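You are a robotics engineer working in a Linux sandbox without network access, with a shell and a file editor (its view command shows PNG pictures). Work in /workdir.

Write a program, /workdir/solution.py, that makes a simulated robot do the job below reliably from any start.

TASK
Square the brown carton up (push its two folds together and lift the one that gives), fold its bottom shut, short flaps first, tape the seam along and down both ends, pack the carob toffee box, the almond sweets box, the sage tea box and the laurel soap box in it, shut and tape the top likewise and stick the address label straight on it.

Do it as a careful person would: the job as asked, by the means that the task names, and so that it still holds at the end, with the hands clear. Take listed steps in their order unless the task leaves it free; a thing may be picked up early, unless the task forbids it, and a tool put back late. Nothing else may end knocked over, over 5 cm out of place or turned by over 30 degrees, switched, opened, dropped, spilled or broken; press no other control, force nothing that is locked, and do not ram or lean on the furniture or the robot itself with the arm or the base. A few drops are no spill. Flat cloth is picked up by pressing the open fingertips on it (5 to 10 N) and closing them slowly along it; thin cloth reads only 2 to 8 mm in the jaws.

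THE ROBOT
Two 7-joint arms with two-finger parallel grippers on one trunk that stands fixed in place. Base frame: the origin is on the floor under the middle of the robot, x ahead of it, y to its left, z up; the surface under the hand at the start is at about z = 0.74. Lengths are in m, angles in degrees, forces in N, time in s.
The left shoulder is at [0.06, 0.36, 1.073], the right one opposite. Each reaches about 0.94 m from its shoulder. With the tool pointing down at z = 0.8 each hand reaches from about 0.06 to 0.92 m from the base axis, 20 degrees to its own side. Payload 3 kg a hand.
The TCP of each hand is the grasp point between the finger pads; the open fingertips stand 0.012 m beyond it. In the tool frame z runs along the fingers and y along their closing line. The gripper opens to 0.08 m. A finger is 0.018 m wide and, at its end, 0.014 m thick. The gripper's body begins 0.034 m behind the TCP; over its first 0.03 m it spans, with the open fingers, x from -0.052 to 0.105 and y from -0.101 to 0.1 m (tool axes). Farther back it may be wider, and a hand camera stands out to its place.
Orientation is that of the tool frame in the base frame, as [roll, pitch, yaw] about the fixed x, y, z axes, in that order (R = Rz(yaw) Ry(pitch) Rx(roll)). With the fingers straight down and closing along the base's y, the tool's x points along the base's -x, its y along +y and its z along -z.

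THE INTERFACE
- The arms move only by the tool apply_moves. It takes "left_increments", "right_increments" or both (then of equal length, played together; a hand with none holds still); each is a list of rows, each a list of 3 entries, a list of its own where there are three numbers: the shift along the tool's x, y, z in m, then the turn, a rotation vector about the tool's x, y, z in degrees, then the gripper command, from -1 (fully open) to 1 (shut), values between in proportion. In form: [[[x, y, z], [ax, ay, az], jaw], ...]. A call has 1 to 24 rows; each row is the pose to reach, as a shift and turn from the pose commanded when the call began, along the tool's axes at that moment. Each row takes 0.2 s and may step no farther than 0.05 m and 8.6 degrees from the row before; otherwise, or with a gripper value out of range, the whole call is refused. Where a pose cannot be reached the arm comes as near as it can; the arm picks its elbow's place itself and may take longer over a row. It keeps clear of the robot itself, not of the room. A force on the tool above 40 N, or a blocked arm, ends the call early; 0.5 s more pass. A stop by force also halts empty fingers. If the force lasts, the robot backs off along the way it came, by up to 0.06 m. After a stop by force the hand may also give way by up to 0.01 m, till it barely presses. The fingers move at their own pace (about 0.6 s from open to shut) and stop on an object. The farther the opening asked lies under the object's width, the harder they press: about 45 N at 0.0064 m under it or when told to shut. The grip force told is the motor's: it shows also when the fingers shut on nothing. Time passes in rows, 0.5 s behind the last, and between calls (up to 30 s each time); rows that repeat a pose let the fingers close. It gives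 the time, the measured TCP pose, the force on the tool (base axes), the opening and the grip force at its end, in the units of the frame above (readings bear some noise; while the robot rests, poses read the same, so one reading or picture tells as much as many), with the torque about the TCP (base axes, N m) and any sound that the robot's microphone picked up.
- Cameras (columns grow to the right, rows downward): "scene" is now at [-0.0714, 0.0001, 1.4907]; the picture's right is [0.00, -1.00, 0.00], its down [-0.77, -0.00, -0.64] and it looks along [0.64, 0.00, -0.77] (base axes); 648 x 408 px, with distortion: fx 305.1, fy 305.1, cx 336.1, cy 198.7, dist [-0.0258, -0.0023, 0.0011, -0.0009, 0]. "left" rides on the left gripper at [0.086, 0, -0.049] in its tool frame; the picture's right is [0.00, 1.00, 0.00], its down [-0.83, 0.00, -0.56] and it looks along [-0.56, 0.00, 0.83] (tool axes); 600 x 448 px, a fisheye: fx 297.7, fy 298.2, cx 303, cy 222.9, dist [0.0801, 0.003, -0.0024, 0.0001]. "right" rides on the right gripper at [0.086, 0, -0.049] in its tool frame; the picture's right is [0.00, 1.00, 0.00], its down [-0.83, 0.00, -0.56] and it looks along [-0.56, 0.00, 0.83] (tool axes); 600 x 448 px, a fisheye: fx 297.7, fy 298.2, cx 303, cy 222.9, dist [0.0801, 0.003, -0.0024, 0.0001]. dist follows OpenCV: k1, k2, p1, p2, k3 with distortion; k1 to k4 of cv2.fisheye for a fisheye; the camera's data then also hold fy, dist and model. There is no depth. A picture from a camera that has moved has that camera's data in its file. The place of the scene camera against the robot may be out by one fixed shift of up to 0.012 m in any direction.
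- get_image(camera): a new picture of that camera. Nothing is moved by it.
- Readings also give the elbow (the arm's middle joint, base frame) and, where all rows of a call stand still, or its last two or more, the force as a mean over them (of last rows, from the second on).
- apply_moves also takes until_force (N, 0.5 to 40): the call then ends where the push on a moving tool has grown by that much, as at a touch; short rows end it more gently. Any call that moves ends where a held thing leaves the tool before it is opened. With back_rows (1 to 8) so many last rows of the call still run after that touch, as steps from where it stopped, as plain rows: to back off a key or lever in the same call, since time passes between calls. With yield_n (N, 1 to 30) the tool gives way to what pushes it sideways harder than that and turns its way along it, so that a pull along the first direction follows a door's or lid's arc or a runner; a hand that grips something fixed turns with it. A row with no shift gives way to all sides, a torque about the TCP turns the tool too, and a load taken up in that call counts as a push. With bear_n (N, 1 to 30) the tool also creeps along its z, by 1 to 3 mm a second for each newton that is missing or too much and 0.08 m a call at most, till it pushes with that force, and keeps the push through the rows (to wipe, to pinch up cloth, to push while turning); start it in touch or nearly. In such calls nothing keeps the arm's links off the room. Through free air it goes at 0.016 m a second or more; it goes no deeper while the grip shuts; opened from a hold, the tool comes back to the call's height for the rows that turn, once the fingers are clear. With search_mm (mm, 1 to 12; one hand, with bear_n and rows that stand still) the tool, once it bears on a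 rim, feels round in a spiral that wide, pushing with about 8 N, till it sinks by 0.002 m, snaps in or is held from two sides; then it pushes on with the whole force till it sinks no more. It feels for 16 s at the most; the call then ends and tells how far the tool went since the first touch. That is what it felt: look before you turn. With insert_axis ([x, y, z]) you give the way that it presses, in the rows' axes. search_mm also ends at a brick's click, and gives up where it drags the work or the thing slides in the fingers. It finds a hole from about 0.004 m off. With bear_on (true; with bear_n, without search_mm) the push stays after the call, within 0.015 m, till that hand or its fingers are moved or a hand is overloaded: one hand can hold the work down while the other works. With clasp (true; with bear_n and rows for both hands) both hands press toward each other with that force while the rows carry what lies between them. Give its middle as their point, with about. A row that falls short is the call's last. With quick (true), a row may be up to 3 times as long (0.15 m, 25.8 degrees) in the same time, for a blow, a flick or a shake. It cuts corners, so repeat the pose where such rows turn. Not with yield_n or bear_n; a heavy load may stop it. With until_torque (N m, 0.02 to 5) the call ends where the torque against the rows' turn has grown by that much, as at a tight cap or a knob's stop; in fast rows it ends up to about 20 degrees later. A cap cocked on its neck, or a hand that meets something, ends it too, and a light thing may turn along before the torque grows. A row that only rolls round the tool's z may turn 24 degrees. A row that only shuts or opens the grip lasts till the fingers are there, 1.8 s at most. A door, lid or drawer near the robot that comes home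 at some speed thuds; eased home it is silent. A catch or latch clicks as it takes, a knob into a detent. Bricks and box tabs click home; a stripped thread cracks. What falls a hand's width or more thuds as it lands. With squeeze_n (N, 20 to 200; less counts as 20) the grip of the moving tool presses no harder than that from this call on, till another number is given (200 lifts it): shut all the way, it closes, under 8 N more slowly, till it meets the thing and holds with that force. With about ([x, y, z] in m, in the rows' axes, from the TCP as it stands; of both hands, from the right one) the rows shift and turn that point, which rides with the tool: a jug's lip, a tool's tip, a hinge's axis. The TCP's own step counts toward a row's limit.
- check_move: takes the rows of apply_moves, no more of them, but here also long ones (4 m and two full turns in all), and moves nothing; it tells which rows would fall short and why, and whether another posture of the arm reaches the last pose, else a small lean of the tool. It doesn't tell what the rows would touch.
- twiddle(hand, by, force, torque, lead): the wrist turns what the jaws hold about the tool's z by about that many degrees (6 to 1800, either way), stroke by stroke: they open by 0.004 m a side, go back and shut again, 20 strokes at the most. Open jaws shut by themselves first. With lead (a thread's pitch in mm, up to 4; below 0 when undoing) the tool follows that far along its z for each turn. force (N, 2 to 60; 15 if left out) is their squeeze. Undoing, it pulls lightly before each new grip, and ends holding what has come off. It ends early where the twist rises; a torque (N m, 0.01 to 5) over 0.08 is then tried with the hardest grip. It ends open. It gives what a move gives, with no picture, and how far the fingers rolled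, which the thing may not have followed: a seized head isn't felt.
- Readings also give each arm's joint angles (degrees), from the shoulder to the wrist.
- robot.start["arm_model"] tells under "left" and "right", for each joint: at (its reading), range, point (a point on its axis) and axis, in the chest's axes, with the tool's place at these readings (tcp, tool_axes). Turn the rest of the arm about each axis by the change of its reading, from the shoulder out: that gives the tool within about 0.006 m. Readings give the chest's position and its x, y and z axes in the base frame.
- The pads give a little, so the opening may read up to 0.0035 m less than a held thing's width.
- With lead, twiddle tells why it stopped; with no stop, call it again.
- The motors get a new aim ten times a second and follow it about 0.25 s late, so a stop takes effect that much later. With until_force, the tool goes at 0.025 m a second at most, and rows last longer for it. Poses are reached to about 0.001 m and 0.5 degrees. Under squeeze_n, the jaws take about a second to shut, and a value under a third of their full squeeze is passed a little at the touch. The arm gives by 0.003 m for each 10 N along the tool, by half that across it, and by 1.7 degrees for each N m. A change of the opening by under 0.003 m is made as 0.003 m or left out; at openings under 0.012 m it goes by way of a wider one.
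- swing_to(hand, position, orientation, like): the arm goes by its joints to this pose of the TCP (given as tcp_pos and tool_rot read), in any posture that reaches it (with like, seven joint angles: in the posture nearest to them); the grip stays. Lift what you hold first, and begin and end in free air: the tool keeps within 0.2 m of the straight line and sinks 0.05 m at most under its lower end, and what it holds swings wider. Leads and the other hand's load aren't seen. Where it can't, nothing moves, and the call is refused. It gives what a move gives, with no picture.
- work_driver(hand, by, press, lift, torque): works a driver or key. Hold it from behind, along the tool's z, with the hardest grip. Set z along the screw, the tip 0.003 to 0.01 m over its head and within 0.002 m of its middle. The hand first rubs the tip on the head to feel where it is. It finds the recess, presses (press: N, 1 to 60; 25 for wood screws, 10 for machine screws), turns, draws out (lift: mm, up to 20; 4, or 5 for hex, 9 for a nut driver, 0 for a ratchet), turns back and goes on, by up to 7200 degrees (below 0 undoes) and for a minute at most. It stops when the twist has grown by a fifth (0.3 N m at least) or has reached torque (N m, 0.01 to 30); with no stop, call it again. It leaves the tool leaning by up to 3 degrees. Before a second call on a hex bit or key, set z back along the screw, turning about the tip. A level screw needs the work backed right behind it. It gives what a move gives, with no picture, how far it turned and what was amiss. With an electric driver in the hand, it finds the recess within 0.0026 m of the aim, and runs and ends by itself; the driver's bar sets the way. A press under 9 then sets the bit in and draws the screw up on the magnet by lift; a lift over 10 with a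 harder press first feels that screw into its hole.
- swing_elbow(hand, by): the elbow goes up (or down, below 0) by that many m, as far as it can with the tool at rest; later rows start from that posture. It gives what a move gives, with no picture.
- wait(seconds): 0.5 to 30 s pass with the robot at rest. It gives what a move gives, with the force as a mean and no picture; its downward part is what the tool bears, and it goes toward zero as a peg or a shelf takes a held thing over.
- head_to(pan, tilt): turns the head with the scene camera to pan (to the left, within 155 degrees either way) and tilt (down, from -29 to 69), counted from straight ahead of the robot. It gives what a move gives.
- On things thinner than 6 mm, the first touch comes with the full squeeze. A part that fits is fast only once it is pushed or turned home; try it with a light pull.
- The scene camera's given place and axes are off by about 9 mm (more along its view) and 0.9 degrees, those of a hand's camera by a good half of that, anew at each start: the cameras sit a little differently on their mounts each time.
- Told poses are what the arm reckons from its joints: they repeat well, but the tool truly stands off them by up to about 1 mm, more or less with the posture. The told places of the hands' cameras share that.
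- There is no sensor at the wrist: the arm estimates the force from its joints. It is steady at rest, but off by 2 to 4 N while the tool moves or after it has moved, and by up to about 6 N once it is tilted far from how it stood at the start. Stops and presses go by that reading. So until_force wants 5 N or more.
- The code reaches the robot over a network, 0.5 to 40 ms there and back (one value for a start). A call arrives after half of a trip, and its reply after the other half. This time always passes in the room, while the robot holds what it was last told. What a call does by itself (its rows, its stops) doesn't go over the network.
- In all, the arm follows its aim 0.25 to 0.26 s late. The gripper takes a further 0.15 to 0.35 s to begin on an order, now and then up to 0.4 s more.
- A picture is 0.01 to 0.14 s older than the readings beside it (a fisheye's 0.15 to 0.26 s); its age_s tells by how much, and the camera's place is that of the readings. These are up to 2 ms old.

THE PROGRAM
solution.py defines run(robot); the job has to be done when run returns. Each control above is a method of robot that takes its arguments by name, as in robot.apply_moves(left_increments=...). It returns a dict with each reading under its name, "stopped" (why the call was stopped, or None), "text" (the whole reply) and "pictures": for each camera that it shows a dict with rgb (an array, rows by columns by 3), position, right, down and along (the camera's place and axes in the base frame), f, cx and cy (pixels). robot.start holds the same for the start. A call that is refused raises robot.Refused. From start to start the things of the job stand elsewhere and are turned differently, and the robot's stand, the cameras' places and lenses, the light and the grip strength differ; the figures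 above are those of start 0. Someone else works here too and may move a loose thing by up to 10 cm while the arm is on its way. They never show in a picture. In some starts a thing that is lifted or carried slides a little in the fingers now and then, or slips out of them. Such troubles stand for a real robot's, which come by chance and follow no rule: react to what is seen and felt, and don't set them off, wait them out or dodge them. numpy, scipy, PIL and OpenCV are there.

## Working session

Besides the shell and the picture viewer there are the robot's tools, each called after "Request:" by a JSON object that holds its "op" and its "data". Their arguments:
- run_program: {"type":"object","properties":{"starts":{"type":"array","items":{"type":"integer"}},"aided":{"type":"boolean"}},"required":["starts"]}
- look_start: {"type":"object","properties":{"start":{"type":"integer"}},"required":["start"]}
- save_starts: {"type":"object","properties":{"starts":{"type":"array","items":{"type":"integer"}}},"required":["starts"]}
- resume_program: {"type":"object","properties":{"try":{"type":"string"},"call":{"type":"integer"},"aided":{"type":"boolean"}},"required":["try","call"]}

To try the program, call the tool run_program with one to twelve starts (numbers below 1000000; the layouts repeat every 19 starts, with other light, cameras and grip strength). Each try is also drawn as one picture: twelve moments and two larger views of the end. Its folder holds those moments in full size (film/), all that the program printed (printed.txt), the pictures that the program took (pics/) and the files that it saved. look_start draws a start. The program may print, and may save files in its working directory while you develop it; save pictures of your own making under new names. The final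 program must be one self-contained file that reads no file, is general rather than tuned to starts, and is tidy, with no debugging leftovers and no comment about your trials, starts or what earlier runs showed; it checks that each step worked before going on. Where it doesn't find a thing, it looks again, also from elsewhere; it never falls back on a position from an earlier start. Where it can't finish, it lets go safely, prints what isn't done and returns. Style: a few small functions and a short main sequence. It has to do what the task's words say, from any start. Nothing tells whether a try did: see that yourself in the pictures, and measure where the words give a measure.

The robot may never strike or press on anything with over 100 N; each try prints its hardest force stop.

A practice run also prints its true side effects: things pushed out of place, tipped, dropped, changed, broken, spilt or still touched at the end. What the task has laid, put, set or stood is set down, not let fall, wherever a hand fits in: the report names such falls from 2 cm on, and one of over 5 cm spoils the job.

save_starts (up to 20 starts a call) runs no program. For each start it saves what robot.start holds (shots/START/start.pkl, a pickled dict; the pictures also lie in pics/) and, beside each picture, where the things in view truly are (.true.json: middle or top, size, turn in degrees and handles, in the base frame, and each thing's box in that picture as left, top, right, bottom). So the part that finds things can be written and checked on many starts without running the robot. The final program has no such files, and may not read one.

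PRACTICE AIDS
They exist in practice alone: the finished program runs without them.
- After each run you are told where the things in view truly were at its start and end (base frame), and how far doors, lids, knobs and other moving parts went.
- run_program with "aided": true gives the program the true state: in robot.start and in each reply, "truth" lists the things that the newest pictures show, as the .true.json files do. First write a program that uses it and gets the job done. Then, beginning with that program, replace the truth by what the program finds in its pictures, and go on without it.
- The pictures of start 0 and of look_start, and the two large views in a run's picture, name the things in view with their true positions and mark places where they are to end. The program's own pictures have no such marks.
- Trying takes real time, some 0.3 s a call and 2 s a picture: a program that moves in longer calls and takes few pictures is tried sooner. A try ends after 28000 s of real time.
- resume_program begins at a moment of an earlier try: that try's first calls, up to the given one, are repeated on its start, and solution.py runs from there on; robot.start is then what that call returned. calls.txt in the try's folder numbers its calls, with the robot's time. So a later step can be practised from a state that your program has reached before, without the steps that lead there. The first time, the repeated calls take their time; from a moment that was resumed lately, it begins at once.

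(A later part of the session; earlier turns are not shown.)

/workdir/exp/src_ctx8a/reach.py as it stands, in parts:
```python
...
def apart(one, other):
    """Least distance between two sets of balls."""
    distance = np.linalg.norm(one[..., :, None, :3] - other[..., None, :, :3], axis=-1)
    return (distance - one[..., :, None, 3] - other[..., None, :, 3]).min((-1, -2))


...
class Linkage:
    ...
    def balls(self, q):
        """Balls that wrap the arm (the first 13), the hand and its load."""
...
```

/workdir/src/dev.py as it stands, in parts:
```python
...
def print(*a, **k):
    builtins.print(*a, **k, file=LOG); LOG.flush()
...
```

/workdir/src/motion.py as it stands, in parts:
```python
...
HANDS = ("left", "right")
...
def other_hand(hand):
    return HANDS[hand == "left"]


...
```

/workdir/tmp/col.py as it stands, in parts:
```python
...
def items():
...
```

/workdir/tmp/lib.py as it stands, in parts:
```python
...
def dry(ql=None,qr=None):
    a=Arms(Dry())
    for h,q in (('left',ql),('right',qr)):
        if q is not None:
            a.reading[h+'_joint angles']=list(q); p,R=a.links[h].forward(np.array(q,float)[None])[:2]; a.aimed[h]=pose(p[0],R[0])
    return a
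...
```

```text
truly, at the end (base frame, m): brown carton middle [0.485, -0.14, 0.742], turned -119.0 degrees; carob toffee box middle [0.543, 0.26, 0.756], turned 0.0 degrees; brown carton inside top [0.451, -0.121, 0.818], turned -119.0 degrees; almond sweets box middle [0.373, 0.197, 1.032], turned 146.0 degrees; sage tea box middle [0.429, 0.303, 0.76], turned -130.0 degrees; laurel soap box middle [0.499, 0.069, 0.755], turned -133.0 degrees; address label middle [0.605, 0.061, 0.815], turned -87.0 degrees; label feeder middle [0.631, 0.063, 0.777], turned -87.0 degrees; brown carton left bottom flap middle [0.428, -0.079, 0.748], turned to 0.0 degrees (shut 90.0, open 0.0); brown carton front bottom flap middle [0.412, -0.099, 0.742], turned to 0.0 degrees (shut 90.0, open 0.0)
truly, parts that move: brown carton left top flap turns from 90 (shut) to 0 (open) degrees: 0 at the start, 0 to 0 on the way, 0 at the end; brown carton front top flap turns from 90 (shut) to 0 (open) degrees: 0 at the start, 0 to 0 on the way, 0 at the end; brown carton left wall turns from 90 (shut) to 0 (open) degrees: 2 at the start, 2 to 2 on the way, 2 at the end; brown carton back top flap turns from 90 (shut) to 0 (open) degrees: 0 at the start, 0 to 0 on the way, 0 at the end; brown carton back wall turns from 90 (shut) to 0 (open) degrees: 178 at the start, 178 to 178 on the way, 178 at the end; brown carton left bottom flap turns from 90 (shut) to 0 (open) degrees: 0 at the start, 0 to 0 on the way, 0 at the end; brown carton front bottom flap turns from 90 (shut) to 0 (open) degrees: 0 at the start, 0 to 0 on the way, 0 at the end; brown carton back bottom flap turns from 90 (shut) to 0 (open) degrees: 0 at the start, 0 to 0 on the way, 0 at the end
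in lay_out GivenUp() ['a move was stopped (fell short)', 'the arms find no way to their next place', 'the arms find no way to their next place', 'the arms find no way to their next place']

start 9: the program ran to its end; ended at 265 s after 156 calls; force stops 1, the hardest at 42 N; side effects: pp almond is still touched; picture: runs/075_start9/film.png
truly, at the start (base frame, m): brown carton middle [0.385, -0.112, 0.742], turned -72.0 degrees; carob toffee box middle [0.375, 0.104, 0.756], turned 130.0 degrees; brown carton inside top [0.348, -0.124, 0.818], turned -72.0 degrees; almond sweets box middle [0.346, 0.261, 0.758], turned -72.0 degrees; sage tea box middle [0.552, 0.095, 0.76], turned 80.0 degrees; laurel soap box middle [0.452, 0.247, 0.755], turned 108.0 degrees; address label middle [0.586, 0.231, 0.815], turned -101.0 degrees; leaflet middle [0.817, -0.207, 0.873], turned -88.0 degrees; label feeder middle [0.612, 0.226, 0.777], turned -101.0 degrees; brown carton back top flap middle [0.512, -0.227, 0.751], turned to 0.0 degrees (shut 90.0, open 0.0); red tape gun middle [0.498, -0.414, 0.769], turned 27.0 degrees; brown carton back wall middle [0.433, -0.254, 0.751], turned to 178.0 degrees (shut 90.0, open 0.0); brown carton front top flap middle [0.465, -0.085, 0.742], turned to 0.0 degrees (shut 90.0, open 0.0); brown carton left top flap middle [0.453, -0.063, 0.748], turned to 0.0 degrees (shut 90.0, open 0.0); brown carton left wall middle [0.377, -0.088, 0.748], turned to 2.0 degrees (shut 90.0, open 0.0); brown carton back bottom flap middle [0.353, -0.28, 0.751], turned to 0.0 degrees (shut 90.0, open 0.0)
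truly, at the end (base frame, m): carob toffee box middle [0.441, 0.379, 0.756], turned 180.0 degrees; brown carton inside top [0.348, -0.124, 0.818], turned -72.0 degrees; almond sweets box middle [0.346, 0.26, 1.031], turned -71.0 degrees; sage tea box middle [0.56, 0.44, 0.76], turned -180.0 degrees; laurel soap box middle [0.452, 0.247, 0.755], turned 108.0 degrees; address label middle [0.586, 0.231, 0.815], turned -101.0 degrees; label feeder middle [0.612, 0.226, 0.777], turned -101.0 degrees
truly, parts that move: brown carton back top flap turns from 90 (shut) to 0 (open) degrees: 0 at the start, 0 to 0 on the way, 0 at the end; brown carton back wall turns from 90 (shut) to 0 (open) degrees: 178 at the start, 178 to 178 on the way, 178 at the end; brown carton front top flap turns from 90 (shut) to 0 (open) degrees: 0 at the start, 0 to 0 on the way, 0 at the end; brown carton left top flap turns from 90 (shut) to 0 (open) degrees: 0 at the start, 0 to 0 on the way, 0 at the end; brown carton left wall turns from 90 (shut) to 0 (open) degrees: 2 at the start, 2 to 2 on the way, 2 at the end; brown carton back bottom flap turns from 90 (shut) to 0 (open) degrees: 0 at the start, 0 to 0 on the way, 0 at the end; brown carton left bottom flap turns from 90 (shut) to 0 (open) degrees: 0 at the start, 0 to 0 on the way, 0 at the end; brown carton front bottom flap turns from 90 (shut) to 0 (open) degrees: 0 at the start, 0 to 0 on the way, 0 at the end
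in lay_out GivenUp() ['a move was stopped (stopped in row 4 (left hand): the held t', 'the arms find no way to their next place', 'the arms find no way to their next place', 'the arms find no way to their next place', 'the arms find no way to their next place']

start 11: the program ran to its end; ended at 158 s after 93 calls; force stops 0; side effects: pp almond is still touched; picture: runs/075_start11/film.png
truly, at the start (base frame, m): brown carton middle [0.361, -0.209, 0.742], turned -4.0 degrees; carob toffee box middle [0.318, 0.047, 0.756], turned 163.0 degrees; brown carton inside top [0.359, -0.248, 0.818], turned -4.0 degrees; almond sweets box middle [0.304, 0.174, 0.758], turned 144.0 degrees; sage tea box middle [0.423, -0.002, 0.76], turned -170.0 degrees; laurel soap box middle [0.412, 0.171, 0.755], turned -77.0 degrees; address label middle [0.59, 0.021, 0.815], turned -82.0 degrees; label feeder middle [0.616, 0.024, 0.777], turned -82.0 degrees; brown carton back bottom flap middle [0.505, -0.303, 0.751], turned to 0.0 degrees (shut 90.0, open 0.0); red tape gun middle [0.439, -0.521, 0.769], turned 3.0 degrees; brown carton back wall middle [0.511, -0.219, 0.751], turned to 178.0 degrees (shut 90.0, open 0.0); leaflet middle [0.829, -0.227, 0.873], turned -92.0 degrees; brown carton right top flap middle [0.542, -0.141, 0.744], turned to -0.0 degrees (shut 90.0, open 0.0); brown carton back top flap middle [0.517, -0.136, 0.751], turned to 0.0 degrees (shut 90.0, open 0.0); brown carton front bottom flap middle [0.355, -0.292, 0.742], turned to 0.0 degrees (shut 90.0, open 0.0); brown carton left bottom flap middle [0.331, -0.287, 0.748], turned to 0.0 degrees (shut 90.0, open 0.0)
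truly, at the end (base frame, m): brown carton middle [0.361, -0.209, 0.742], turned -4.0 degrees; carob toffee box middle [0.318, 0.047, 0.756], turned 163.0 degrees; brown carton inside top [0.359, -0.248, 0.818], turned -4.0 degrees; almond sweets box middle [0.304, 0.174, 0.775], turned 144.0 degrees; sage tea box middle [0.522, 0.2, 0.76], turned 180.0 degrees; laurel soap box middle [0.412, 0.171, 0.755], turned -77.0 degrees; address label middle [0.59, 0.021, 0.815], turned -82.0 degrees; brown carton left top flap middle [0.342, -0.127, 0.748], turned to 0.0 degrees (shut 90.0, open 0.0); brown carton front top flap middle [0.367, -0.125, 0.742], turned to 0.0 degrees (shut 90.0, open 0.0); label feeder middle [0.616, 0.024, 0.777], turned -82.0 degrees; brown carton back top flap middle [0.517, -0.136, 0.751], turned to 0.0 degrees (shut 90.0, open 0.0); brown carton left wall middle [0.336, -0.207, 0.748], turned to 2.0 degrees (shut 90.0, open 0.0); red tape gun middle [0.439, -0.521, 0.769], turned 3.0 degrees; brown carton back bottom flap middle [0.505, -0.303, 0.751], turned to 0.0 degrees (shut 90.0, open 0.0); brown carton back wall middle [0.511, -0.219, 0.751], turned to 178.0 degrees (shut 90.0, open 0.0)
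truly, parts that move: brown carton back bottom flap turns from 90 (shut) to 0 (open) degrees: 0 at the start, 0 to 0 on the way, 0 at the end; brown carton back wall turns from 90 (shut) to 0 (open) degrees: 178 at the start, 178 to 178 on the way, 178 at the end; brown carton right top flap turns from 90 (shut) to 0 (open) degrees: -0 at the start, -0 to -0 on the way, -0 at the end; brown carton back top flap turns from 90 (shut) to 0 (open) degrees: 0 at the start, 0 to 0 on the way, 0 at the end; brown carton front bottom flap turns from 90 (shut) to 0 (open) degrees: 0 at the start, 0 to 0 on the way, 0 at the end; brown carton left bottom flap turns from 90 (shut) to 0 (open) degrees: 0 at the start, 0 to 0 on the way, 0 at the end; brown carton left wall turns from 90 (shut) to 0 (open) degrees: 2 at the start, 2 to 2 on the way, 2 at the end; brown carton left top flap turns from 90 (shut) to 0 (open) degrees: 0 at the start, 0 to 0 on the way, 0 at the end
in lay_out GivenUp() ['a move was stopped (fell short)', 'a move was stopped (fell short)', 'a move was stopped (fell short)', 'a move was stopped (fell short)']

start 12: the program ran to its end; ended at 704 s after 404 calls; force stops 0; side effects: pp gun is still touched; picture: runs/075_start12/film.png
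truly, at the start (base frame, m): brown carton middle [0.587, -0.189, 0.742], turned -70.0 degrees; carob toffee box middle [0.486, 0.011, 0.756], turned -21.0 degrees; brown carton inside top [0.55, -0.202, 0.818], turned -70.0 degrees; almond sweets box middle [0.39, 0.108, 0.758], turned 156.0 degrees; sage tea box middle [0.546, 0.127, 0.76], turned 172.0 degrees; laurel soap box middle [0.657, 0.19, 0.755], turned -46.0 degrees; address label middle [0.684, 0.038, 0.815], turned -104.0 degrees; brown carton back bottom flap middle [0.559, -0.358, 0.751], turned to 0.0 degrees (shut 90.0, open 0.0); brown carton front bottom flap middle [0.508, -0.217, 0.742], turned to 0.0 degrees (shut 90.0, open 0.0); brown carton left bottom flap middle [0.503, -0.192, 0.748], turned to 0.0 degrees (shut 90.0, open 0.0); label feeder middle [0.71, 0.032, 0.777], turned -104.0 degrees; brown carton back wall middle [0.638, -0.33, 0.751], turned to 178.0 degrees (shut 90.0, open 0.0); brown carton left wall middle [0.579, -0.165, 0.748], turned to 2.0 degrees (shut 90.0, open 0.0); brown carton back top flap middle [0.717, -0.302, 0.751], turned to 0.0 degrees (shut 90.0, open 0.0); brown carton left top flap middle [0.654, -0.138, 0.748], turned to 0.0 degrees (shut 90.0, open 0.0); brown carton front top flap middle [0.666, -0.161, 0.742], turned to 0.0 degrees (shut 90.0, open 0.0)
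truly, at the end (base frame, m): brown carton middle [0.395, -0.171, 0.861], turned -149.0 degrees; carob toffee box middle [0.458, 0.219, 0.756], turned 180.0 degrees; brown carton inside top [0.435, -0.237, 0.901], turned -149.0 degrees; almond sweets box middle [0.39, 0.108, 0.758], turned 156.0 degrees; sage tea box middle [0.546, 0.127, 0.76], turned 172.0 degrees; laurel soap box middle [0.657, 0.19, 0.755], turned -46.0 degrees; address label middle [0.684, 0.039, 0.815], turned -104.0 degrees; red tape gun middle [0.64, -0.1, 1.143], turned 139.0 degrees; brown carton back bottom flap middle [0.454, -0.28, 0.931], turned to 50.5 degrees (shut 90.0, open 0.0); brown carton front bottom flap middle [0.41, -0.197, 0.931], turned to 51.4 degrees (shut 90.0, open 0.0); brown carton right bottom flap middle [0.378, -0.273, 0.904], turned to 88.6 degrees (shut 90.0, open 0.0); brown carton left bottom flap middle [0.486, -0.204, 0.904], turned to 88.7 degrees (shut 90.0, open 0.0); brown carton right wall middle [0.345, -0.291, 0.861], turned to 87.7 degrees (shut 90.0, open 0.0); brown carton back wall middle [0.47, -0.306, 0.861], turned to 92.3 degrees (shut 90.0, open 0.0); brown carton left wall middle [0.519, -0.186, 0.861], turned to 87.7 degrees (shut 90.0, open 0.0); brown carton right top flap middle [0.345, -0.291, 0.782], turned to -0.0 degrees (shut 90.0, open 0.0)
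truly, parts that move: brown carton back bottom flap turns from 90 (shut) to 0 (open) degrees: 0 at the start, -45.7 to 90.3 on the way, 50.5 at the end; brown carton front bottom flap turns from 90 (shut) to 0 (open) degrees: 0 at the start, -44.4 to 90.3 on the way, 51.4 at the end; brown carton left bottom flap turns from 90 (shut) to 0 (open) degrees: 0 at the start, -1 to 106.8 on the way, 88.7 at the end; brown carton back wall turns from 90 (shut) to 0 (open) degrees: 178 at the start, 45.9 to 178 on the way, 92.3 at the end; brown carton left wall turns from 90 (shut) to 0 (open) degrees: 2 at the start, 2 to 134.1 on the way, 87.7 at the end; brown carton back top flap turns from 90 (shut) to 0 (open) degrees: 0 at the start, -0.7 to 5.3 on the way, 0.1 at the end; brown carton left top flap turns from 90 (shut) to 0 (open) degrees: 0 at the start, 0 to 0 on the way, 0 at the end; brown carton front top flap turns from 90 (shut) to 0 (open) degrees: 0 at the start, -2 to 1.5 on the way, 1.5 at the end
in tape GivenUp() ['the carton does not follow the hands', 'the tape gun has slid in the hand', 'the tape gun has slid in the hand', 'the tape does not stick', 'the tape gun has slid in the hand']

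start 18: the program ran to its end; ended at 606 s after 380 calls; force stops 0; side effects: pp gun on the floor; picture: runs/075_start18/film.png
truly, at the start (base frame, m): brown carton middle [0.532, -0.261, 0.742], turned -42.0 degrees; carob toffee box middle [0.454, -0.063, 0.756], turned -156.0 degrees; brown carton inside top [0.506, -0.29, 0.818], turned -42.0 degrees; almond sweets box middle [0.413, 0.045, 0.758], turned 173.0 degrees; sage tea box middle [0.566, -0.042, 0.76], turned -150.0 degrees; laurel soap box middle [0.522, 0.07, 0.755], turned -30.0 degrees; address label middle [0.695, 0.067, 0.815], turned -116.0 degrees; label feeder middle [0.718, 0.055, 0.777], turned -116.0 degrees; brown carton left bottom flap middle [0.46, -0.303, 0.748], turned to 0.0 degrees (shut 90.0, open 0.0); brown carton front bottom flap middle [0.476, -0.323, 0.742], turned to 0.0 degrees (shut 90.0, open 0.0); brown carton left wall middle [0.514, -0.244, 0.748], turned to 2.0 degrees (shut 90.0, open 0.0); brown carton back bottom flap middle [0.587, -0.424, 0.751], turned to 0.0 degrees (shut 90.0, open 0.0); brown carton left top flap middle [0.568, -0.185, 0.748], turned to 0.0 degrees (shut 90.0, open 0.0); brown carton back wall middle [0.643, -0.362, 0.751], turned to 178.0 degrees (shut 90.0, open 0.0); brown carton front top flap middle [0.589, -0.199, 0.742], turned to 0.0 degrees (shut 90.0, open 0.0); brown carton back top flap middle [0.7, -0.3, 0.751], turned to 0.0 degrees (shut 90.0, open 0.0)
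truly, at the end (base frame, m): brown carton middle [0.425, -0.14, 0.861], turned -142.0 degrees; carob toffee box middle [0.46, 0.3, 0.756], turned 0.0 degrees; almond sweets box middle [0.459, 0.18, 0.758], turned 0.0 degrees; sage tea box middle [0.579, 0.181, 0.76], turned -180.0 degrees; laurel soap box middle [0.522, 0.07, 0.755], turned -30.0 degrees; address label middle [0.695, 0.067, 0.815], turned -116.0 degrees; brown carton back bottom flap middle [0.501, -0.24, 0.932], turned to 48.4 degrees (shut 90.0, open 0.0); brown carton right bottom flap middle [0.422, -0.24, 0.905], turned to 87.1 degrees (shut 90.0, open 0.0); brown carton right wall middle [0.391, -0.264, 0.861], turned to 89.5 degrees (shut 90.0, open 0.0); brown carton back wall middle [0.519, -0.262, 0.861], turned to 90.5 degrees (shut 90.0, open 0.0); label feeder middle [0.718, 0.055, 0.777], turned -116.0 degrees; brown carton front bottom flap middle [0.44, -0.16, 0.936], turned to 40.6 degrees (shut 90.0, open 0.0); brown carton left bottom flap middle [0.522, -0.162, 0.906], turned to 86.4 degrees (shut 90.0, open 0.0); brown carton right top flap middle [0.391, -0.263, 0.782], turned to -0.0 degrees (shut 90.0, open 0.0); brown carton back top flap middle [0.518, -0.262, 0.778], turned to 1.1 degrees (shut 90.0, open 0.0); brown carton left wall middle [0.552, -0.139, 0.861], turned to 89.5 degrees (shut 90.0, open 0.0)
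truly, parts that move: brown carton left bottom flap turns from 90 (shut) to 0 (open) degrees: 0 at the start, -0.3 to 106.6 on the way, 86.4 at the end; brown carton front bottom flap turns from 90 (shut) to 0 (open) degrees: 0 at the start, -45.4 to 90.3 on the way, 40.6 at the end; brown carton left wall turns from 90 (shut) to 0 (open) degrees: 2 at the start, 2 to 133.4 on the way, 89.5 at the end; brown carton back bottom flap turns from 90 (shut) to 0 (open) degrees: 0 at the start, -45 to 90.3 on the way, 48.4 at the end; brown carton left top flap turns from 90 (shut) to 0 (open) degrees: 0 at the start, 0 to 0.3 on the way, 0.3 at the end; brown carton back wall turns from 90 (shut) to 0 (open) degrees: 178 at the start, 46.6 to 178 on the way, 90.5 at the end; brown carton front top flap turns from 90 (shut) to 0 (open) degrees: 0 at the start, -1.2 to 2.6 on the way, 1.1 at the end; brown carton back top flap turns from 90 (shut) to 0 (open) degrees: 0 at the start, 0 to 6.1 on the way, 1.1 at the end
in tape GivenUp() ['the tape gun has slid in the hand', 'a move was stopped (stopped in row 9 (right hand): the held ', 'the tape gun is nowhere to be seen', 'the tape gun is nowhere to be seen']

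start 3: the program ran to its end; ended at 958 s after 582 calls; force stops 1, the hardest at 49 N; side effects: none; picture: runs/075_start3/film.png
truly, at the start (base frame, m): brown carton middle [0.405, -0.175, 0.742], turned -90.0 degrees; carob toffee box middle [0.282, -0.033, 0.756], turned -5.0 degrees; brown carton inside top [0.365, -0.175, 0.818], turned -90.0 degrees; almond sweets box middle [0.29, 0.152, 0.758], turned -76.0 degrees; sage tea box middle [0.442, 0.012, 0.76], turned -52.0 degrees; laurel soap box middle [0.468, 0.212, 0.755], turned -92.0 degrees; address label middle [0.535, 0.08, 0.815], turned -90.0 degrees; brown carton back wall middle [0.405, -0.325, 0.751], turned to 178.0 degrees (shut 90.0, open 0.0); brown carton back top flap middle [0.489, -0.325, 0.751], turned to 0.0 degrees (shut 90.0, open 0.0); brown carton back bottom flap middle [0.321, -0.325, 0.751], turned to 0.0 degrees (shut 90.0, open 0.0); label feeder middle [0.561, 0.08, 0.777], turned -90.0 degrees; brown carton front top flap middle [0.489, -0.175, 0.742], turned to 0.0 degrees (shut 90.0, open 0.0); brown carton left wall middle [0.405, -0.15, 0.748], turned to 2.0 degrees (shut 90.0, open 0.0); brown carton left top flap middle [0.485, -0.15, 0.748], turned to 0.0 degrees (shut 90.0, open 0.0); brown carton front bottom flap middle [0.321, -0.175, 0.742], turned to 0.0 degrees (shut 90.0, open 0.0); brown carton left bottom flap middle [0.325, -0.15, 0.748], turned to 0.0 degrees (shut 90.0, open 0.0)
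truly, at the end (base frame, m): brown carton middle [0.317, -0.152, 0.787], turned 62.0 degrees; brown carton inside top [0.384, -0.188, 0.748], turned 62.0 degrees; sage tea box middle [0.372, -0.225, 0.799], turned -122.0 degrees; laurel soap box middle [0.419, -0.156, 0.798], turned 55.0 degrees; address label middle [0.535, 0.081, 0.815], turned -90.0 degrees
truly, parts that move: brown carton back wall turns from 90 (shut) to 0 (open) degrees: 178 at the start, 46.9 to 178 on the way, 92.6 at the end; brown carton back top flap turns from 90 (shut) to 0 (open) degrees: 0 at the start, -67.2 to 89 on the way, 47.1 at the end; brown carton back bottom flap turns from 90 (shut) to 0 (open) degrees: 0 at the start, -45.4 to 90.3 on the way, 90 at the end; brown carton front top flap turns from 90 (shut) to 0 (open) degrees: 0 at the start, -63.7 to 88.8 on the way, 39.6 at the end; brown carton left wall turns from 90 (shut) to 0 (open) degrees: 2 at the start, 2 to 133.1 on the way, 87.4 at the end; brown carton left top flap turns from 90 (shut) to 0 (open) degrees: 0 at the start, 0 to 96 on the way, 88.5 at the end; brown carton front bottom flap turns from 90 (shut) to 0 (open) degrees: 0 at the start, -45.2 to 90.3 on the way, 90 at the end; brown carton left bottom flap turns from 90 (shut) to 0 (open) degrees: 0 at the start, -0.2 to 108 on the way, 89.8 at the end
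in tape GivenUp() ['a move was stopped (stopped in row 6 (right hand): the force', 'the tape gun has slid in the hand', 'a move was stopped (stopped in row 20 (right hand): the held', 'the arms find no way to their next place', 'the arms find no way to their next place']
```

```bash
cd /workdir && cat tmp/cl.sh; for s in 8 9 11; do echo == $s; grep -n -B7 -A3 -m1 FAILED runs/075_start$s/log.txt | cut -c1-260; done; cat src/reach.py
```

```text
#!/bin/bash
# clean log lines
sed -E 's/ (bb|fb|lb|rb|bw|rw|[bflr]t)-?[0-9.]+//g; s/ apply//; s/0\.([0-9]{3})/.\1/g' | grep -vE '^#[0-9]+ (pic|[0-9]+s (wait|head_))' | cut -c1-${1:-170}
== 8
113-#72 134s apply L[0.423 0.171 0.867] F[1.4 2.2 -0.5] w78 bb0.0 bt0.0 fb0.0 ft0.0 lb0.0 lt0.0 lw2.0
114-#73 135s apply L[0.423 0.172 0.828] F[0.0 0.6 0.1] w78 bb0.0 bt0.0 fb0.0 ft0.0 lb0.0 lt0.0 lw2.0
115-#74 137s apply L[0.423 0.171 0.777] F[-0.1 0.9 -0.1] w78 bb0.0 bt0.0 fb0.0 ft0.0 lb0.0 lt0.0 lw2.0
116-#75 140s apply L[0.423 0.171 0.777] F[0.4 1.1 -0.4] w51 bb0.0 bt0.0 fb0.0 ft0.0 lb0.0 lt0.0 lw2.0
117-#76 141s apply L[0.423 0.172 0.818] F[-0.3 1.9 -2.2] w51 bb0.0 bt0.0 fb0.0 ft0.0 lb0.0 lt0.0 lw2.0
118-#77 143s apply L[0.424 0.172 0.970] F[0.4 2.1 -2.6] w51 bt0.0 fb0.0 ft0.0 lb0.0 lt0.0 lw2.0
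119-#78 148s apply L[0.373 0.196 0.970] F[1.4 1.5 -2.6] w51 bt0.0 fb0.0 lb0.0 lw2.0 left hand out of reach, approached as far as the arm can: row 20 (row 20: joint 2, 7 at its end (1 is at the shoulder); short by 0
120:  FAILED a move was stopped (fell short) put_on_table:1372 ready:344 <genexpr>:344 enter:361 play:301 ['3.56 l0r0', '3.44 l0r0', '3.44 r0l0'] [0.91, 0.89, 0.93, 0.88]
121-a move was stopped (fell short)
122-#79 151s apply L[0.372 0.197 1.051] F[0.2 1.3 -2.4] w51 bt0.0 fb0.0 lb0.0
123-#80 152s apply R[0.480 -0.461 1.160] F[-0.6 -0.6 -0.9] w30 bt0.0 fb0.0 lb0.0
== 9
116-#75 140s apply L[0.551 0.096 0.781] F[0.2 -0.2 1.2] w47 bt0.0 bw178.0 fb0.0 ft0.0 lb0.0 lt0.0 lw2.0 rt-0.0
117-#76 141s apply L[0.551 0.096 0.820] F[-0.2 -1.2 0.1] w47 bt0.0 bw178.0 fb0.0 ft0.0 lb0.0 lt0.0 lw2.0 rt-0.0
118-#77 143s apply L[0.551 0.096 0.970] F[-0.4 -1.3 0.0] w47 bt0.0 fb0.0 ft0.0 lb0.0 lt0.0 lw2.0 rt-0.0
119-#78 147s apply L[0.559 0.441 0.970] F[0.3 -1.7 0.4] w47 
120-#79 148s wait L[0.559 0.441 0.969] F[0.3 -1.3 0.4] w47 R[0.480 -0.459 1.160] F[1.7 -0.9 -0.3] w0 
121-  ready 1 / 2 3.64 l0r0 0s
122-#80 149s apply L[0.560 0.440 0.899] F[0.6 -1.2 0.4] w39  heard: thud stopped in row 4 (left hand): the held thing left the tool; the commanded pose is now the measured one
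123:  FAILED a move was stopped (stopped in row 4 (left hand): the held thing left the tool; the commanded pose is now the measured one) insist:1392 park_box:1440 put_on_table:1372 set_down:1359 play:301 [] [0.66, 0.86, 0.92, 0.98]
124-a move was stopped (stopped in row 4 (left hand): the held thing left the tool; the commanded pose is now the measured one)
125-#81 151s apply L[0.560 0.440 0.979] F[0.1 -1.3 0.6] w0 
126-#82 153s apply R[0.480 -0.459 1.160] F[2.2 -1.4 -0.4] w30 
== 11
114-#73 pic left bb0.0 bt0.0 ft0.0 lt0.0 lw2.0 rt-0.0
115-  note almond (0.303,0.174,144) err[-1 0] 0.2
116-#74 136s apply L[0.303 0.175 0.867] F[0.6 1.8 0.1] w78 bb0.0 bt0.0 ft0.0 lt0.0 lw2.0 rt-0.0
117-#75 137s apply L[0.303 0.175 0.827] F[0.5 1.8 0.7] w78 bb0.0 bt0.0 ft0.0 lt0.0 lw2.0 rt-0.0
118-#76 139s apply L[0.303 0.175 0.777] F[0.5 1.6 1.6] w78 bb0.0 bt0.0 bw178.0 ft0.0 lt0.0 lw2.0 rt-0.0
119-#77 142s apply L[0.303 0.175 0.777] F[-0.2 1.4 5.1] w51 bb0.0 bt0.0 bw178.0 ft0.0 lt0.0 lw2.0 rt-0.0
120-#78 143s apply L[0.303 0.174 0.793] F[1.3 0.8 -0.5] w51 bb0.0 bt0.0 bw178.0 ft0.0 lt0.0 lw2.0 rt-0.0 left hand out of reach, approached as far as the arm can: row 3 (row 3: the arm would meet the robot's body; short by 0.008 m and 
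121:  FAILED a move was stopped (fell short) clear_boxes:1448 insist:1392 park_box:1438 take_box:1431 play:301 ['3.38 l0r0'] [0.0, 0.0, 0.97, 0.97]
122-a move was stopped (fell short)
123-#79 144s apply L[0.303 0.174 0.793] F[1.3 0.7 -0.5] w51 bb0.0 bt0.0 bw178.0 ft0.0 lt0.0 lw2.0 rt-0.0 left hand out of reach, approached as far as the arm can: row 5 (row 5: the arm would meet the robot's body; short by 0.013 m and 
124-#80 146s apply R[0.480 -0.460 1.160] F[-1.1 0.3 0.2] w30 bb0.0 bt0.0 bw178.0 ft0.0 lt0.0 lw2.0 rt-0.0


def clearance(balls, blocks):
    """Least distance of balls (x, y, z, radius along the last axis) from blocks (pose, half sizes)."""
    least = np.full(balls.shape[:-2], 1.0)
    for place, half in blocks:
        over = np.abs((balls[..., :3] - place[:3, 3]) @ place[:3, :3]) - half
        distance = np.linalg.norm(np.maximum(over, 0), axis=-1) + np.minimum(over.max(-1), 0)
        least = np.minimum(least, (distance - balls[..., 3]).min(-1))
    return least


def apart(one, other):
    """Least distance between two sets of balls."""
    distance = np.linalg.norm(one[..., :, None, :3] - other[..., None, :, :3], axis=-1)
    return (distance - one[..., :, None, 3] - other[..., None, :, 3]).min((-1, -2))


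HAND_BALLS = np.array([[0, y, -0.058, 0.03] for y in (-0.072, -0.025, 0.025, 0.072)]
                      + [[0, -0.072, -0.085, 0.03], [0, 0.072, -0.085, 0.03], [0, -0.07, -0.13, 0.028],
                         [-0.032, 0, -0.061, 0.025], [0.094, 0, -0.064, 0.023], [0, -0.03, -0.008, 0.02], [0, 0.03, -0.008, 0.02]])
WRIST_BALLS = np.array([[0, 0, -0.24, 0.052], [0, 0, -0.185, 0.05], [0, 0, -0.13, 0.047]])
ROOM = [(pose([0.6, 0, TABLE - 0.1]), np.array([0.4, 1.0, 0.1])), (pose([-0.15, 0, 1.0]), np.array([0.1, 0.15, 0.6]))]


def carried(balls, p, R):
    """Balls given in the tool's frame, for many tool poses."""
    centres = p[:, None] + balls[:, :3] @ R.transpose(0, 2, 1)
    return np.concatenate([centres, np.broadcast_to(balls[:, 3:], (len(p), len(balls), 1))], -1)


class Linkage:
    """Kinematics of one arm, for many postures at once."""

    def __init__(self, start, hand):
        model = start["arm_model"][hand]
        chest = pose(start["chest position"], np.array(start["chest axes"]).T)
        self.zero = np.array(model["at"], float)
        self.limits = np.array(model["range"], float).T
        self.axes = np.array([unit(chest[:3, :3] @ a) for a in model["axis"]])
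        self.points = np.array(model["point"]) @ chest[:3, :3].T + chest[:3, 3]
        self.tool = chest @ pose(model["tcp"], Rotation.from_matrix(np.array(model["tool_axes"]).T).as_matrix())
        self.cross = np.array([np.cross(np.eye(3), a) for a in self.axes])
        self.side = SIDE[hand]
        self.load = HAND_BALLS

    def forward(self, q):
        """Tool position, tool rotation, and each joint's axis and point."""
        angle = np.radians(q - self.zero)[..., None, None]
        spins = np.eye(3) + np.sin(angle) * self.cross + (1 - np.cos(angle)) * (self.cross @ self.cross)
        R, t, axes, points = np.tile(np.eye(3), (len(q), 1, 1)), np.zeros((len(q), 3)), [], []
        for i in range(7):
            axes.append(R @ self.axes[i])
            points.append(R @ self.points[i] + t)
            R = R @ spins[:, i]
            t = points[-1] - R @ self.points[i]
        return R @ self.tool[:3, 3] + t, R @ self.tool[:3, :3], np.stack(axes, 1), np.stack(points, 1)

    def toward(self, q, T, rounds):
        """Least joint motion toward a tool pose, as the arm makes it; also what is left of the way."""
        for _ in range(rounds):
            p, R, axes, points = self.forward(q)
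            miss = np.hstack([T[:3, 3] - p, Rotation.from_matrix(T[:3, :3] @ R.transpose(0, 2, 1)).as_rotvec()])
            J = np.concatenate([np.cross(axes, p[:, None] - points), axes], 2)
            step = J @ np.linalg.solve(J.transpose(0, 2, 1) @ J + 1e-4 * np.eye(6), miss[..., None])
            step = np.degrees(step[..., 0])
            q = np.clip(q + step * np.minimum(1, 15 / (np.abs(step).max(1, keepdims=True) + 1e-9)), *self.limits)
        return q, np.linalg.norm(miss * [1, 1, 1, 0.2, 0.2, 0.2], axis=1)

    def balls(self, q):
        """Balls that wrap the arm (the first 13), the hand and its load."""
        p, R, axes, points = self.forward(q.reshape(-1, 7))
        shoulder, elbow, wrist = points[:, 1], points[:, 3], points[:, 4]
        bulge = 0.065 * self.side * axes[:, 5]
        parts = [(shoulder + s * axes[:, 1], 0.07) for s in (-0.07, 0.07)] + [(shoulder + s * (elbow - shoulder), 0.08) for s in (0.33, 0.67, 1)]
        parts += [(elbow + s * (wrist - elbow), 0.065) for s in (0.25, 0.5, 1)]
        parts += [(elbow + s * (wrist - elbow) + bulge, 0.05) for s in (0.75, 1)]
        arm = np.stack([np.column_stack([c, np.full(len(p), r)]) for c, r in parts], 1)
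        return np.concatenate([arm, carried(np.vstack([WRIST_BALLS, self.load]), p, R)], 1).reshape(*q.shape[:-1], -1, 4)

    def clear(self, q, blocks):
        """Mark for the room left around postures: above 0 is safe, 1 is ample."""
        balls = self.balls(q)
        arm, hand = balls[..., :13, :], balls[..., 13:, :]
        return np.min([clearance(arm, ROOM + blocks) / 0.04, clearance(hand, blocks) / 0.02, apart(arm[..., :5, :], hand) / 0.03], 0)

    def follow(self, q, path, blocks):
        """Postures at a path's poses from each first posture, and a mark for each."""
        track, mark = [q], np.ones(len(q))
        for A, B in zip(path, path[1:]):
            distance, angle = gap(A, B)
            count = int(np.ceil(max(distance / 0.03, angle / 6) - 1e-3))
            for i in range(count):
                before, T = q, blend(A, B, (i + 1) / count)
                q, miss = self.toward(q, T, 3)
                late = (miss > 0.0005) & (mark > 0)
                if late.any():
                    q[late], miss[late] = self.toward(q[late], T, 4)
                room = np.minimum(q - self.limits[0], self.limits[1] - q).min(1)
                mark = np.min([mark, (room - 1) / 15, 1 - miss / 0.002, self.clear(q, blocks), 2 - np.abs(q - before).max(1) / 18], 0)
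            track.append(q)
        return np.stack(track, 1), mark

    def postures(self, T, count=150):
        """Postures of all kinds that put the tool at a pose."""
        low, high = [-100, -50, -100, 60, -160, 0, -205], [100, 70, 100, 165, 160, 130, 115]
        q, miss = self.toward(np.random.default_rng(0).uniform(low, high, (count, 7)), T, 30)
        q = q[(miss <= max(0.001, miss.min())) & ((np.abs(q[:, 2]) < 120) | (miss == miss.min()))]
        return q[np.unique(np.round(q / [20, 999, 20, 999, 60, 999, 90]), axis=0, return_index=True)[1]]

    def raised(self, T):
        """The pose above another from which a swing cannot bring the hand or its load down on anything."""
        wide = (np.linalg.norm(self.load[:, :2], axis=1) + self.load[:, 3]).max()
        out = (T[:3, 3] - 0.2 * T[:3, 2] - self.points[1]) * (X + Y)
        return shifted(T, max(0.0, 1.02 + wide - T[2, 3]) * Z + max(0.0, 0.33 - np.linalg.norm(out)) * unit(out))

    def options(self, now, path, blocks, passed, anew):
        """Ways to the start of a path (straight, overhead, then swings) and tracks along it, with marks and costs."""
        p, R = self.forward(now[None])[:2]
        here, first = pose(p[0], R[0]), path[0]
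        up, over = self.raised(here), self.raised(first)
        ways, marks = self.follow(now[None], [here] + leg(here, first, 14), blocks)
        costs = np.zeros(1)
        if anew:
            rise, risen = self.follow(now[None], [here] + leg(here, up, 3), blocks)
            high, mark = self.follow(rise[:, -1], [up] + leg(up, over, 8) + leg(over, first, 3), blocks)
            q = self.postures(first)
            down, lowered = self.follow(q, [first] + leg(first, over, 3), blocks)
            across = rise[0, -1] + np.linspace(0, 1, 9)[1:-1, None] * (down[:, -1:] - rise[0, -1])
            swung = np.concatenate([np.repeat(rise, len(q), 0), across, down[:, ::-1]], 1)
            ways, marks = np.vstack([ways, np.hstack([rise, high[:, 1:]]), swung]), np.r_[marks, np.minimum(np.r_[mark, lowered], risen)]
            costs = np.r_[0, 0.03, 0.12 + 0.0003 * np.abs(q - now).sum(1)]
        tracks, followed = self.follow(ways[:, -1], path, blocks)
        marks = np.min([marks, followed, self.clear(ways[:, 1:], blocks + passed).min(1)], 0)
        elbows = self.forward(tracks.reshape(-1, 7))[3][:, 3, 2].reshape(len(tracks), -1)
        return ways, tracks, marks, costs + 0.001 * np.abs(tracks[:, 0, 2]) + 3 * np.maximum(0, 1.22 - elbows.min(1))
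```

```bash
cd /workdir && cat > tmp/b1.py <<'EOF'
exec(open('tmp/lib.py').read())
def qs(run,a,b,h):
    for n,name,o in pickle.load(open(f'runs/{run}/log.pkl','rb')):
        if a<=n<=b and 't' in o: print(n,name[:5],np.round(o[h+'_tcp_pos'],3),np.round(o[h+'_tool_rot']),np.round(o[h+'_joint angles']).astype(int),np.round(o[h+'_elbow'],2),(o.get('stopped') or '')[:60])
if __name__=='__main__':
    qs('075_start8',69,80,'left'); print(); qs('075_start11',70,80,'left')
    log=pickle.load(open('runs/075_start8/log.pkl','rb'))
    print([l[2].keys() for l in log if l[0]==78])
EOF
python3 tmp/b1.py; grep -n 'FAILED\|WITHDRAW\|ready\|note' runs/075_start9/log.txt | tail -22 | cut -c1-200;  grep -n 'FAILED\|WITHDRAW' runs/075_start8/log.txt | tail -6 | cut -c1-200
```

```text
69 apply [0.423 0.171 0.867] [-180.    0.  180.] [ 12   0  15 155   0  25  28] [0.14 0.32 1.39] 
70 wait [0.423 0.171 0.867] [-180.    0.  180.] [ 12   0  15 155   0  25  27] [0.14 0.32 1.39] 
72 apply [0.423 0.171 0.867] [-180.    0.  180.] [ 12   0  15 155   0  25  27] [0.14 0.32 1.39] 
73 apply [0.423 0.172 0.828] [-180.    0.  180.] [ 13   8  13 154  -6  18  31] [0.18 0.31 1.37] 
74 apply [0.423 0.171 0.777] [-180.    0.  180.] [ 17  18   8 152 -13  10  37] [0.23 0.3  1.35] 
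75 apply [0.423 0.171 0.777] [-180.    0.  180.] [ 17  18   8 152 -13  10  37] [0.23 0.3  1.35] 
76 apply [0.423 0.172 0.818] [-180.    0.  180.] [ 13  10  13 154  -8  16  32] [0.19 0.31 1.37] 
77 apply [0.424 0.172 0.97 ] [-180.    0.  180.] [ 13 -16  15 152   6  44  23] [0.05 0.34 1.4 ] 
78 apply [0.373 0.196 0.97 ] [180.   0. -34.] [-54 -99  71 153  77 106 118] [-0.06  0.06  1.05] 
79 apply [0.372 0.197 1.051] [180.   0. -34.] [-57 -92  59 147  64 108 119] [-0.05  0.06  1.11] 
80 apply [0.372 0.197 1.05 ] [180.   0. -34.] [-57 -92  59 147  64 108 119] [-0.05  0.06  1.11] 

70 swing [0.322 0.16  1.138] [180.   0. 144.] [ 98 -62 -42 144 -36  90  38] [0.15 0.6  1.28] 
71 apply [0.304 0.175 0.866] [-180.    0.  143.] [ 95 -33 -74 168 -59  38  40] [0.15 0.51 1.35] 
72 wait [0.304 0.174 0.866] [-180.    0.  143.] [ 95 -33 -74 168 -59  38  40] [0.15 0.51 1.35] 
74 apply [0.303 0.175 0.867] [180.  -0. 144.] [ 95 -33 -73 168 -59  38  41] [0.15 0.51 1.35] 
75 apply [0.303 0.175 0.827] [-180.   -0.  144.] [106 -12 -82 170 -45  17  32] [0.15 0.39 1.38] 
76 apply [0.303 0.175 0.777] [-180.   -0.  144.] [ 164  -16 -144  163  -69   10   52] [0.22 0.36 1.36] 
77 apply [0.303 0.175 0.777] [-180.   -0.  144.] [ 164  -16 -144  163  -69   10   52] [0.22 0.36 1.36] 
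78 apply [0.303 0.174 0.793] [-180.   -0.  144.] [ 156  -12 -134  166  -56   10   41] [0.19 0.35 1.37] 
79 apply [0.303 0.174 0.793] [-180.   -0.  144.] [ 156  -12 -134  166  -56   10   41] [0.19 0.35 1.37] 
80 apply [0.303 0.174 0.793] [-180.   -0.  144.] [ 156  -12 -134  166  -56   10   41] [0.19 0.35 1.37] 
[dict_keys(['stopped', 't', 'left_tcp_pos', 'left_tool_rot', 'left_force', 'left_torque', 'left_gripper_width', 'left_gripper_force', 'left_joint angles', 'left_elbow', 'left hand out of reach, approached as far as the arm can', 'right_tcp_pos', 'right_tool_rot', 'right_force', 'right_torque', 'right_gripper_width', 'right_gripper_force', 'right_joint angles', 'right_elbow', "left joints allow a turn about the tool's z of", 'chest position', 'chest axes', 'head pan, tilt', 'truth'])]
179:  ready 0 / 1 3.02 l2r0 0s
181:  note almond (0.345,0.261,108) err[-1 -0] 0.2
189:  WITHDRAW ['3.33 r0l0', '-1.61 l0r0', '-1.65 l2r0'] [0.86, 0.92, 0.98]
191:  WITHDRAW ['3.33 r0l0', '-1.61 l0r0', '-1.65 l2r0', '-1.56 l0r0', '-1.60 l2r0'] [0.86, 0.92, 0.98]
193:  WITHDRAW ['3.33 r0l0', '-1.61 l0r0', '-1.65 l2r0', '-1.56 l0r0', '-1.60 l2r0', '-1.50 l0r0', '-1.55 l2r0'] [0.86, 0.92, 0.98]
195:  WITHDRAW ['-1.61 l0r0', '-1.65 l2r0', '-1.56 l0r0', '-1.60 l2r0', '-1.50 l0r0', '-1.55 l2r0', '-1.46 l0r0', '-1.50 l2r0'] [0.86, 0.92, 0.98]
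196:  FAILED the arms find no way to their next place clear_boxes:1448 insist:1392 park_box:1440 put_on_table:1372 ready:348 ['-1.50 l0r0', '-1.55 l2r0', '-1.46 l0r0', '-1.50 l2r0'] [0.66, 0.86, 0.92,
202:  WITHDRAW ['-1.56 l0r0', '-1.60 l2r0', '-1.50 l0r0', '-1.55 l2r0', '-1.46 l0r0', '-1.50 l2r0', '-1.61 l0r0', '-1.65 l2r0'] [0.86, 0.92, 0.98]
204:  WITHDRAW ['-1.50 l0r0', '-1.55 l2r0', '-1.46 l0r0', '-1.50 l2r0', '-1.61 l0r0', '-1.65 l2r0', '-1.56 l0r0', '-1.60 l2r0'] [0.86, 0.92, 0.98]
206:  WITHDRAW ['-1.46 l0r0', '-1.50 l2r0', '-1.61 l0r0', '-1.65 l2r0', '-1.56 l0r0', '-1.60 l2r0', '-1.50 r0l0', '-1.55 l2r0'] [0.86, 0.92, 0.98]
208:  WITHDRAW ['-1.61 l0r0', '-1.65 l2r0', '-1.56 l0r0', '-1.60 l2r0', '-1.50 r0l0', '-1.55 l2r0', '-1.46 l0r0', '-1.50 l2r0'] [0.86, 0.92, 0.98]
209:  FAILED the arms find no way to their next place clear_boxes:1448 insist:1391 let_go:1382 put_on_table:1372 ready:348 ['-1.50 r0l0', '-1.55 l2r0', '-1.46 l0r0', '-1.50 l2r0'] [0.66, 0.86, 0.92, 0
215:  WITHDRAW ['-1.56 l0r0', '-1.60 l2r0', '-1.50 r0l0', '-1.55 l2r0', '-1.46 l0r0', '-1.50 l2r0', '-1.90 l0r0', '-1.96 l2r0'] [0.86, 0.92, 0.98]
217:  WITHDRAW ['-1.50 r0l0', '-1.55 l2r0', '-1.46 l0r0', '-1.50 l2r0', '-1.90 l0r0', '-1.96 l2r0', '-1.85 l0r0', '-1.91 l2r0'] [0.86, 0.92, 0.98]
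219:  WITHDRAW ['-1.46 l0r0', '-1.50 l2r0', '-1.90 l0r0', '-1.96 l2r0', '-1.85 l0r0', '-1.91 l2r0', '-1.80 r0l0', '-1.86 l2r0'] [0.86, 0.92, 0.98]
221:  WITHDRAW ['-1.90 l0r0', '-1.96 l2r0', '-1.85 l0r0', '-1.91 l2r0', '-1.80 r0l0', '-1.86 l2r0', '-1.75 l0r0', '-1.81 l2r0'] [0.86, 0.92, 0.98]
222:  FAILED the arms find no way to their next place clear_boxes:1448 insist:1391 let_go:1382 put_on_table:1372 ready:348 ['-1.80 r0l0', '-1.86 l2r0', '-1.75 l0r0', '-1.81 l2r0'] [0.66, 0.86, 0.92, 0
228:  WITHDRAW ['-1.85 l0r0', '-1.91 l2r0', '-1.80 r0l0', '-1.86 l2r0', '-1.75 l0r0', '-1.81 l2r0', '-1.90 l0r0', '-1.96 l2r0'] [0.86, 0.92, 0.98]
230:  WITHDRAW ['-1.80 r0l0', '-1.86 l2r0', '-1.75 l0r0', '-1.81 l2r0', '-1.90 l0r0', '-1.96 l2r0', '-1.85 l0r0', '-1.91 l2r0'] [0.86, 0.92, 0.98]
232:  WITHDRAW ['-1.75 l0r0', '-1.81 l2r0', '-1.90 l0r0', '-1.96 l2r0', '-1.85 l0r0', '-1.91 l2r0', '-1.80 l0r0', '-1.85 l2r0'] [0.86, 0.92, 0.98]
234:  WITHDRAW ['-1.90 l0r0', '-1.96 l2r0', '-1.85 l0r0', '-1.91 l2r0', '-1.80 l0r0', '-1.85 l2r0', '-1.75 l0r0', '-1.81 l2r0'] [0.86, 0.92, 0.98]
235:  FAILED the arms find no way to their next place clear_boxes:1448 insist:1391 let_go:1382 put_on_table:1372 ready:348 ['-1.80 l0r0', '-1.85 l2r0', '-1.75 l0r0', '-1.81 l2r0'] [0.66, 0.86, 0.92, 0
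146:  FAILED the arms find no way to their next place clear_boxes:1448 insist:1391 let_go:1382 put_on_table:1372 ready:348 ['-1.81 l2r0', '-1.81 l2r0', '-1.76 l2r0', '-1.76 l2r0'] [0.91, 0.89, 0.93, 0
152:  WITHDRAW ['-1.86 l2r0', '-1.86 l2r0', '-1.81 l2r0', '-1.81 l2r0', '-1.76 l2r0', '-1.76 l2r0', '-1.91 l2r0', '-1.91 l2r0'] [0.89, 0.93, 0.88]
154:  WITHDRAW ['-1.81 l2r0', '-1.81 l2r0', '-1.76 l2r0', '-1.76 l2r0', '-1.91 l2r0', '-1.91 l2r0', '-1.86 l2r0', '-1.86 l2r0'] [0.89, 0.93, 0.88]
156:  WITHDRAW ['-1.76 l2r0', '-1.76 l2r0', '-1.91 l2r0', '-1.91 l2r0', '-1.86 l2r0', '-1.86 l2r0', '-1.81 l2r0', '-1.81 l2r0'] [0.89, 0.93, 0.88]
158:  WITHDRAW ['-1.91 l2r0', '-1.91 l2r0', '-1.86 l2r0', '-1.86 l2r0', '-1.81 l2r0', '-1.81 l2r0', '-1.76 l2r0', '-1.76 l2r0'] [0.89, 0.93, 0.88]
159:  FAILED the arms find no way to their next place clear_boxes:1448 insist:1391 let_go:1382 put_on_table:1372 ready:348 ['-1.81 l2r0', '-1.81 l2r0', '-1.76 l2r0', '-1.76 l2r0'] [0.91, 0.89, 0.93, 0
```

```bash
cd /workdir && cat > tmp/b2.py <<'EOF'
exec(open('tmp/lib.py').read())
a=dry(); import collections
for d in sorted(glob.glob('runs/06[0-9]_*')+glob.glob('runs/07*')):
    try: log=pickle.load(open(d+'/log.pkl','rb'))
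    except Exception: continue
    mx={h:0 for h in HANDS}; seen=set()
    for n,name,o in log:
        if 't' not in o: continue
        for h in HANDS:
            q=np.array(o[h+'_joint angles']); mx[h]=max(mx[h],q[3])
            for k,v in o.items():
                if k.startswith(h+' hand out of reach'):
                    w=str(v).split(':')[1][:45] if ':' in str(v) else str(v)[:40]
                    if (h,w) not in seen:
                        seen.add((h,w)); b=a.links[h].balls(q); ob=a.links[other_hand(h)].balls(np.array(o[other_hand(h)+'_joint angles']))
                        print('   ',d[5:],n,h[0],w,q.round().astype(int),np.round(o[h+'_tcp_pos'],2),'self %.3f other %.3f'%(apart(b[:5],b[13:]),apart(b,ob)))
    if max(mx.values())>164: print(d[5:],mx)
EOF
python3 tmp/b2.py | cut -c1-200
```

```text
060_start10 {'left': np.float64(160.0), 'right': np.float64(164.9)}
    061_start10 2 r  the arm would meet the other arm; short by 0 [-17  85  68  48  12  98 109] [ 0.7  -0.05  0.98] self 0.281 other -0.019
064_start10 {'left': np.float64(159.8), 'right': np.float64(165.1)}
064_start3 {'left': np.float64(159.9), 'right': np.float64(167.5)}
    064_start5 71 r  the arm would meet the other arm; short by 0 [ 31  28  40  84 -19  75  73] [0.38 0.24 1.09] self 0.319 other 0.005
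064_start8 {'left': np.float64(166.8), 'right': np.float64(166.2)}
    067_start0 80 l  the arm would meet the other arm; short by 0 [ 19  62  54  79 -52  61   4] [ 0.47 -0.26  0.87] self 0.356 other 0.011
067_start10 {'left': np.float64(159.9), 'right': np.float64(164.9)}
067_start13 {'left': np.float64(159.6), 'right': np.float64(165.2)}
067_start2 {'left': np.float64(167.7), 'right': np.float64(171.5)}
067_start4 {'left': np.float64(167.5), 'right': np.float64(163.9)}
067_start5 {'left': np.float64(159.6), 'right': np.float64(164.9)}
070_start5 {'left': np.float64(145.9), 'right': np.float64(167.5)}
071_start5 {'left': np.float64(166.8), 'right': np.float64(166.1)}
072_start5 {'left': np.float64(166.9), 'right': np.float64(165.9)}
073_start5 {'left': np.float64(156.0), 'right': np.float64(172.5)}
074_start5 {'left': np.float64(149.0), 'right': np.float64(169.4)}
    075_start1 125 l  the arm would meet the other arm; short by 0 [ 51  61   4  71  -4  43 -10] [ 0.51 -0.26  0.76] self 0.383 other 0.015
    075_start11 78 l  the arm would meet the robot's body; short b [ 156  -12 -134  166  -56   10   41] [0.3  0.17 0.79] self 0.172 other 0.375
075_start11 {'left': np.float64(169.5), 'right': np.float64(129.5)}
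075_start12 {'left': np.float64(151.9), 'right': np.float64(164.9)}
075_start14 {'left': np.float64(161.7), 'right': np.float64(165.2)}
075_start15 {'left': np.float64(148.4), 'right': np.float64(167.4)}
075_start16 {'left': np.float64(168.0), 'right': np.float64(169.2)}
075_start17 {'left': np.float64(140.9), 'right': np.float64(165.5)}
075_start3 {'left': np.float64(166.0), 'right': np.float64(168.5)}
    075_start8 78 l  joint 2, 7 at its end (1 is at the shoulder) [-54 -99  71 153  77 106 118] [0.37 0.2  0.97] self 0.161 other 0.235
075_start9 {'left': np.float64(170.1), 'right': np.float64(129.8)}
```

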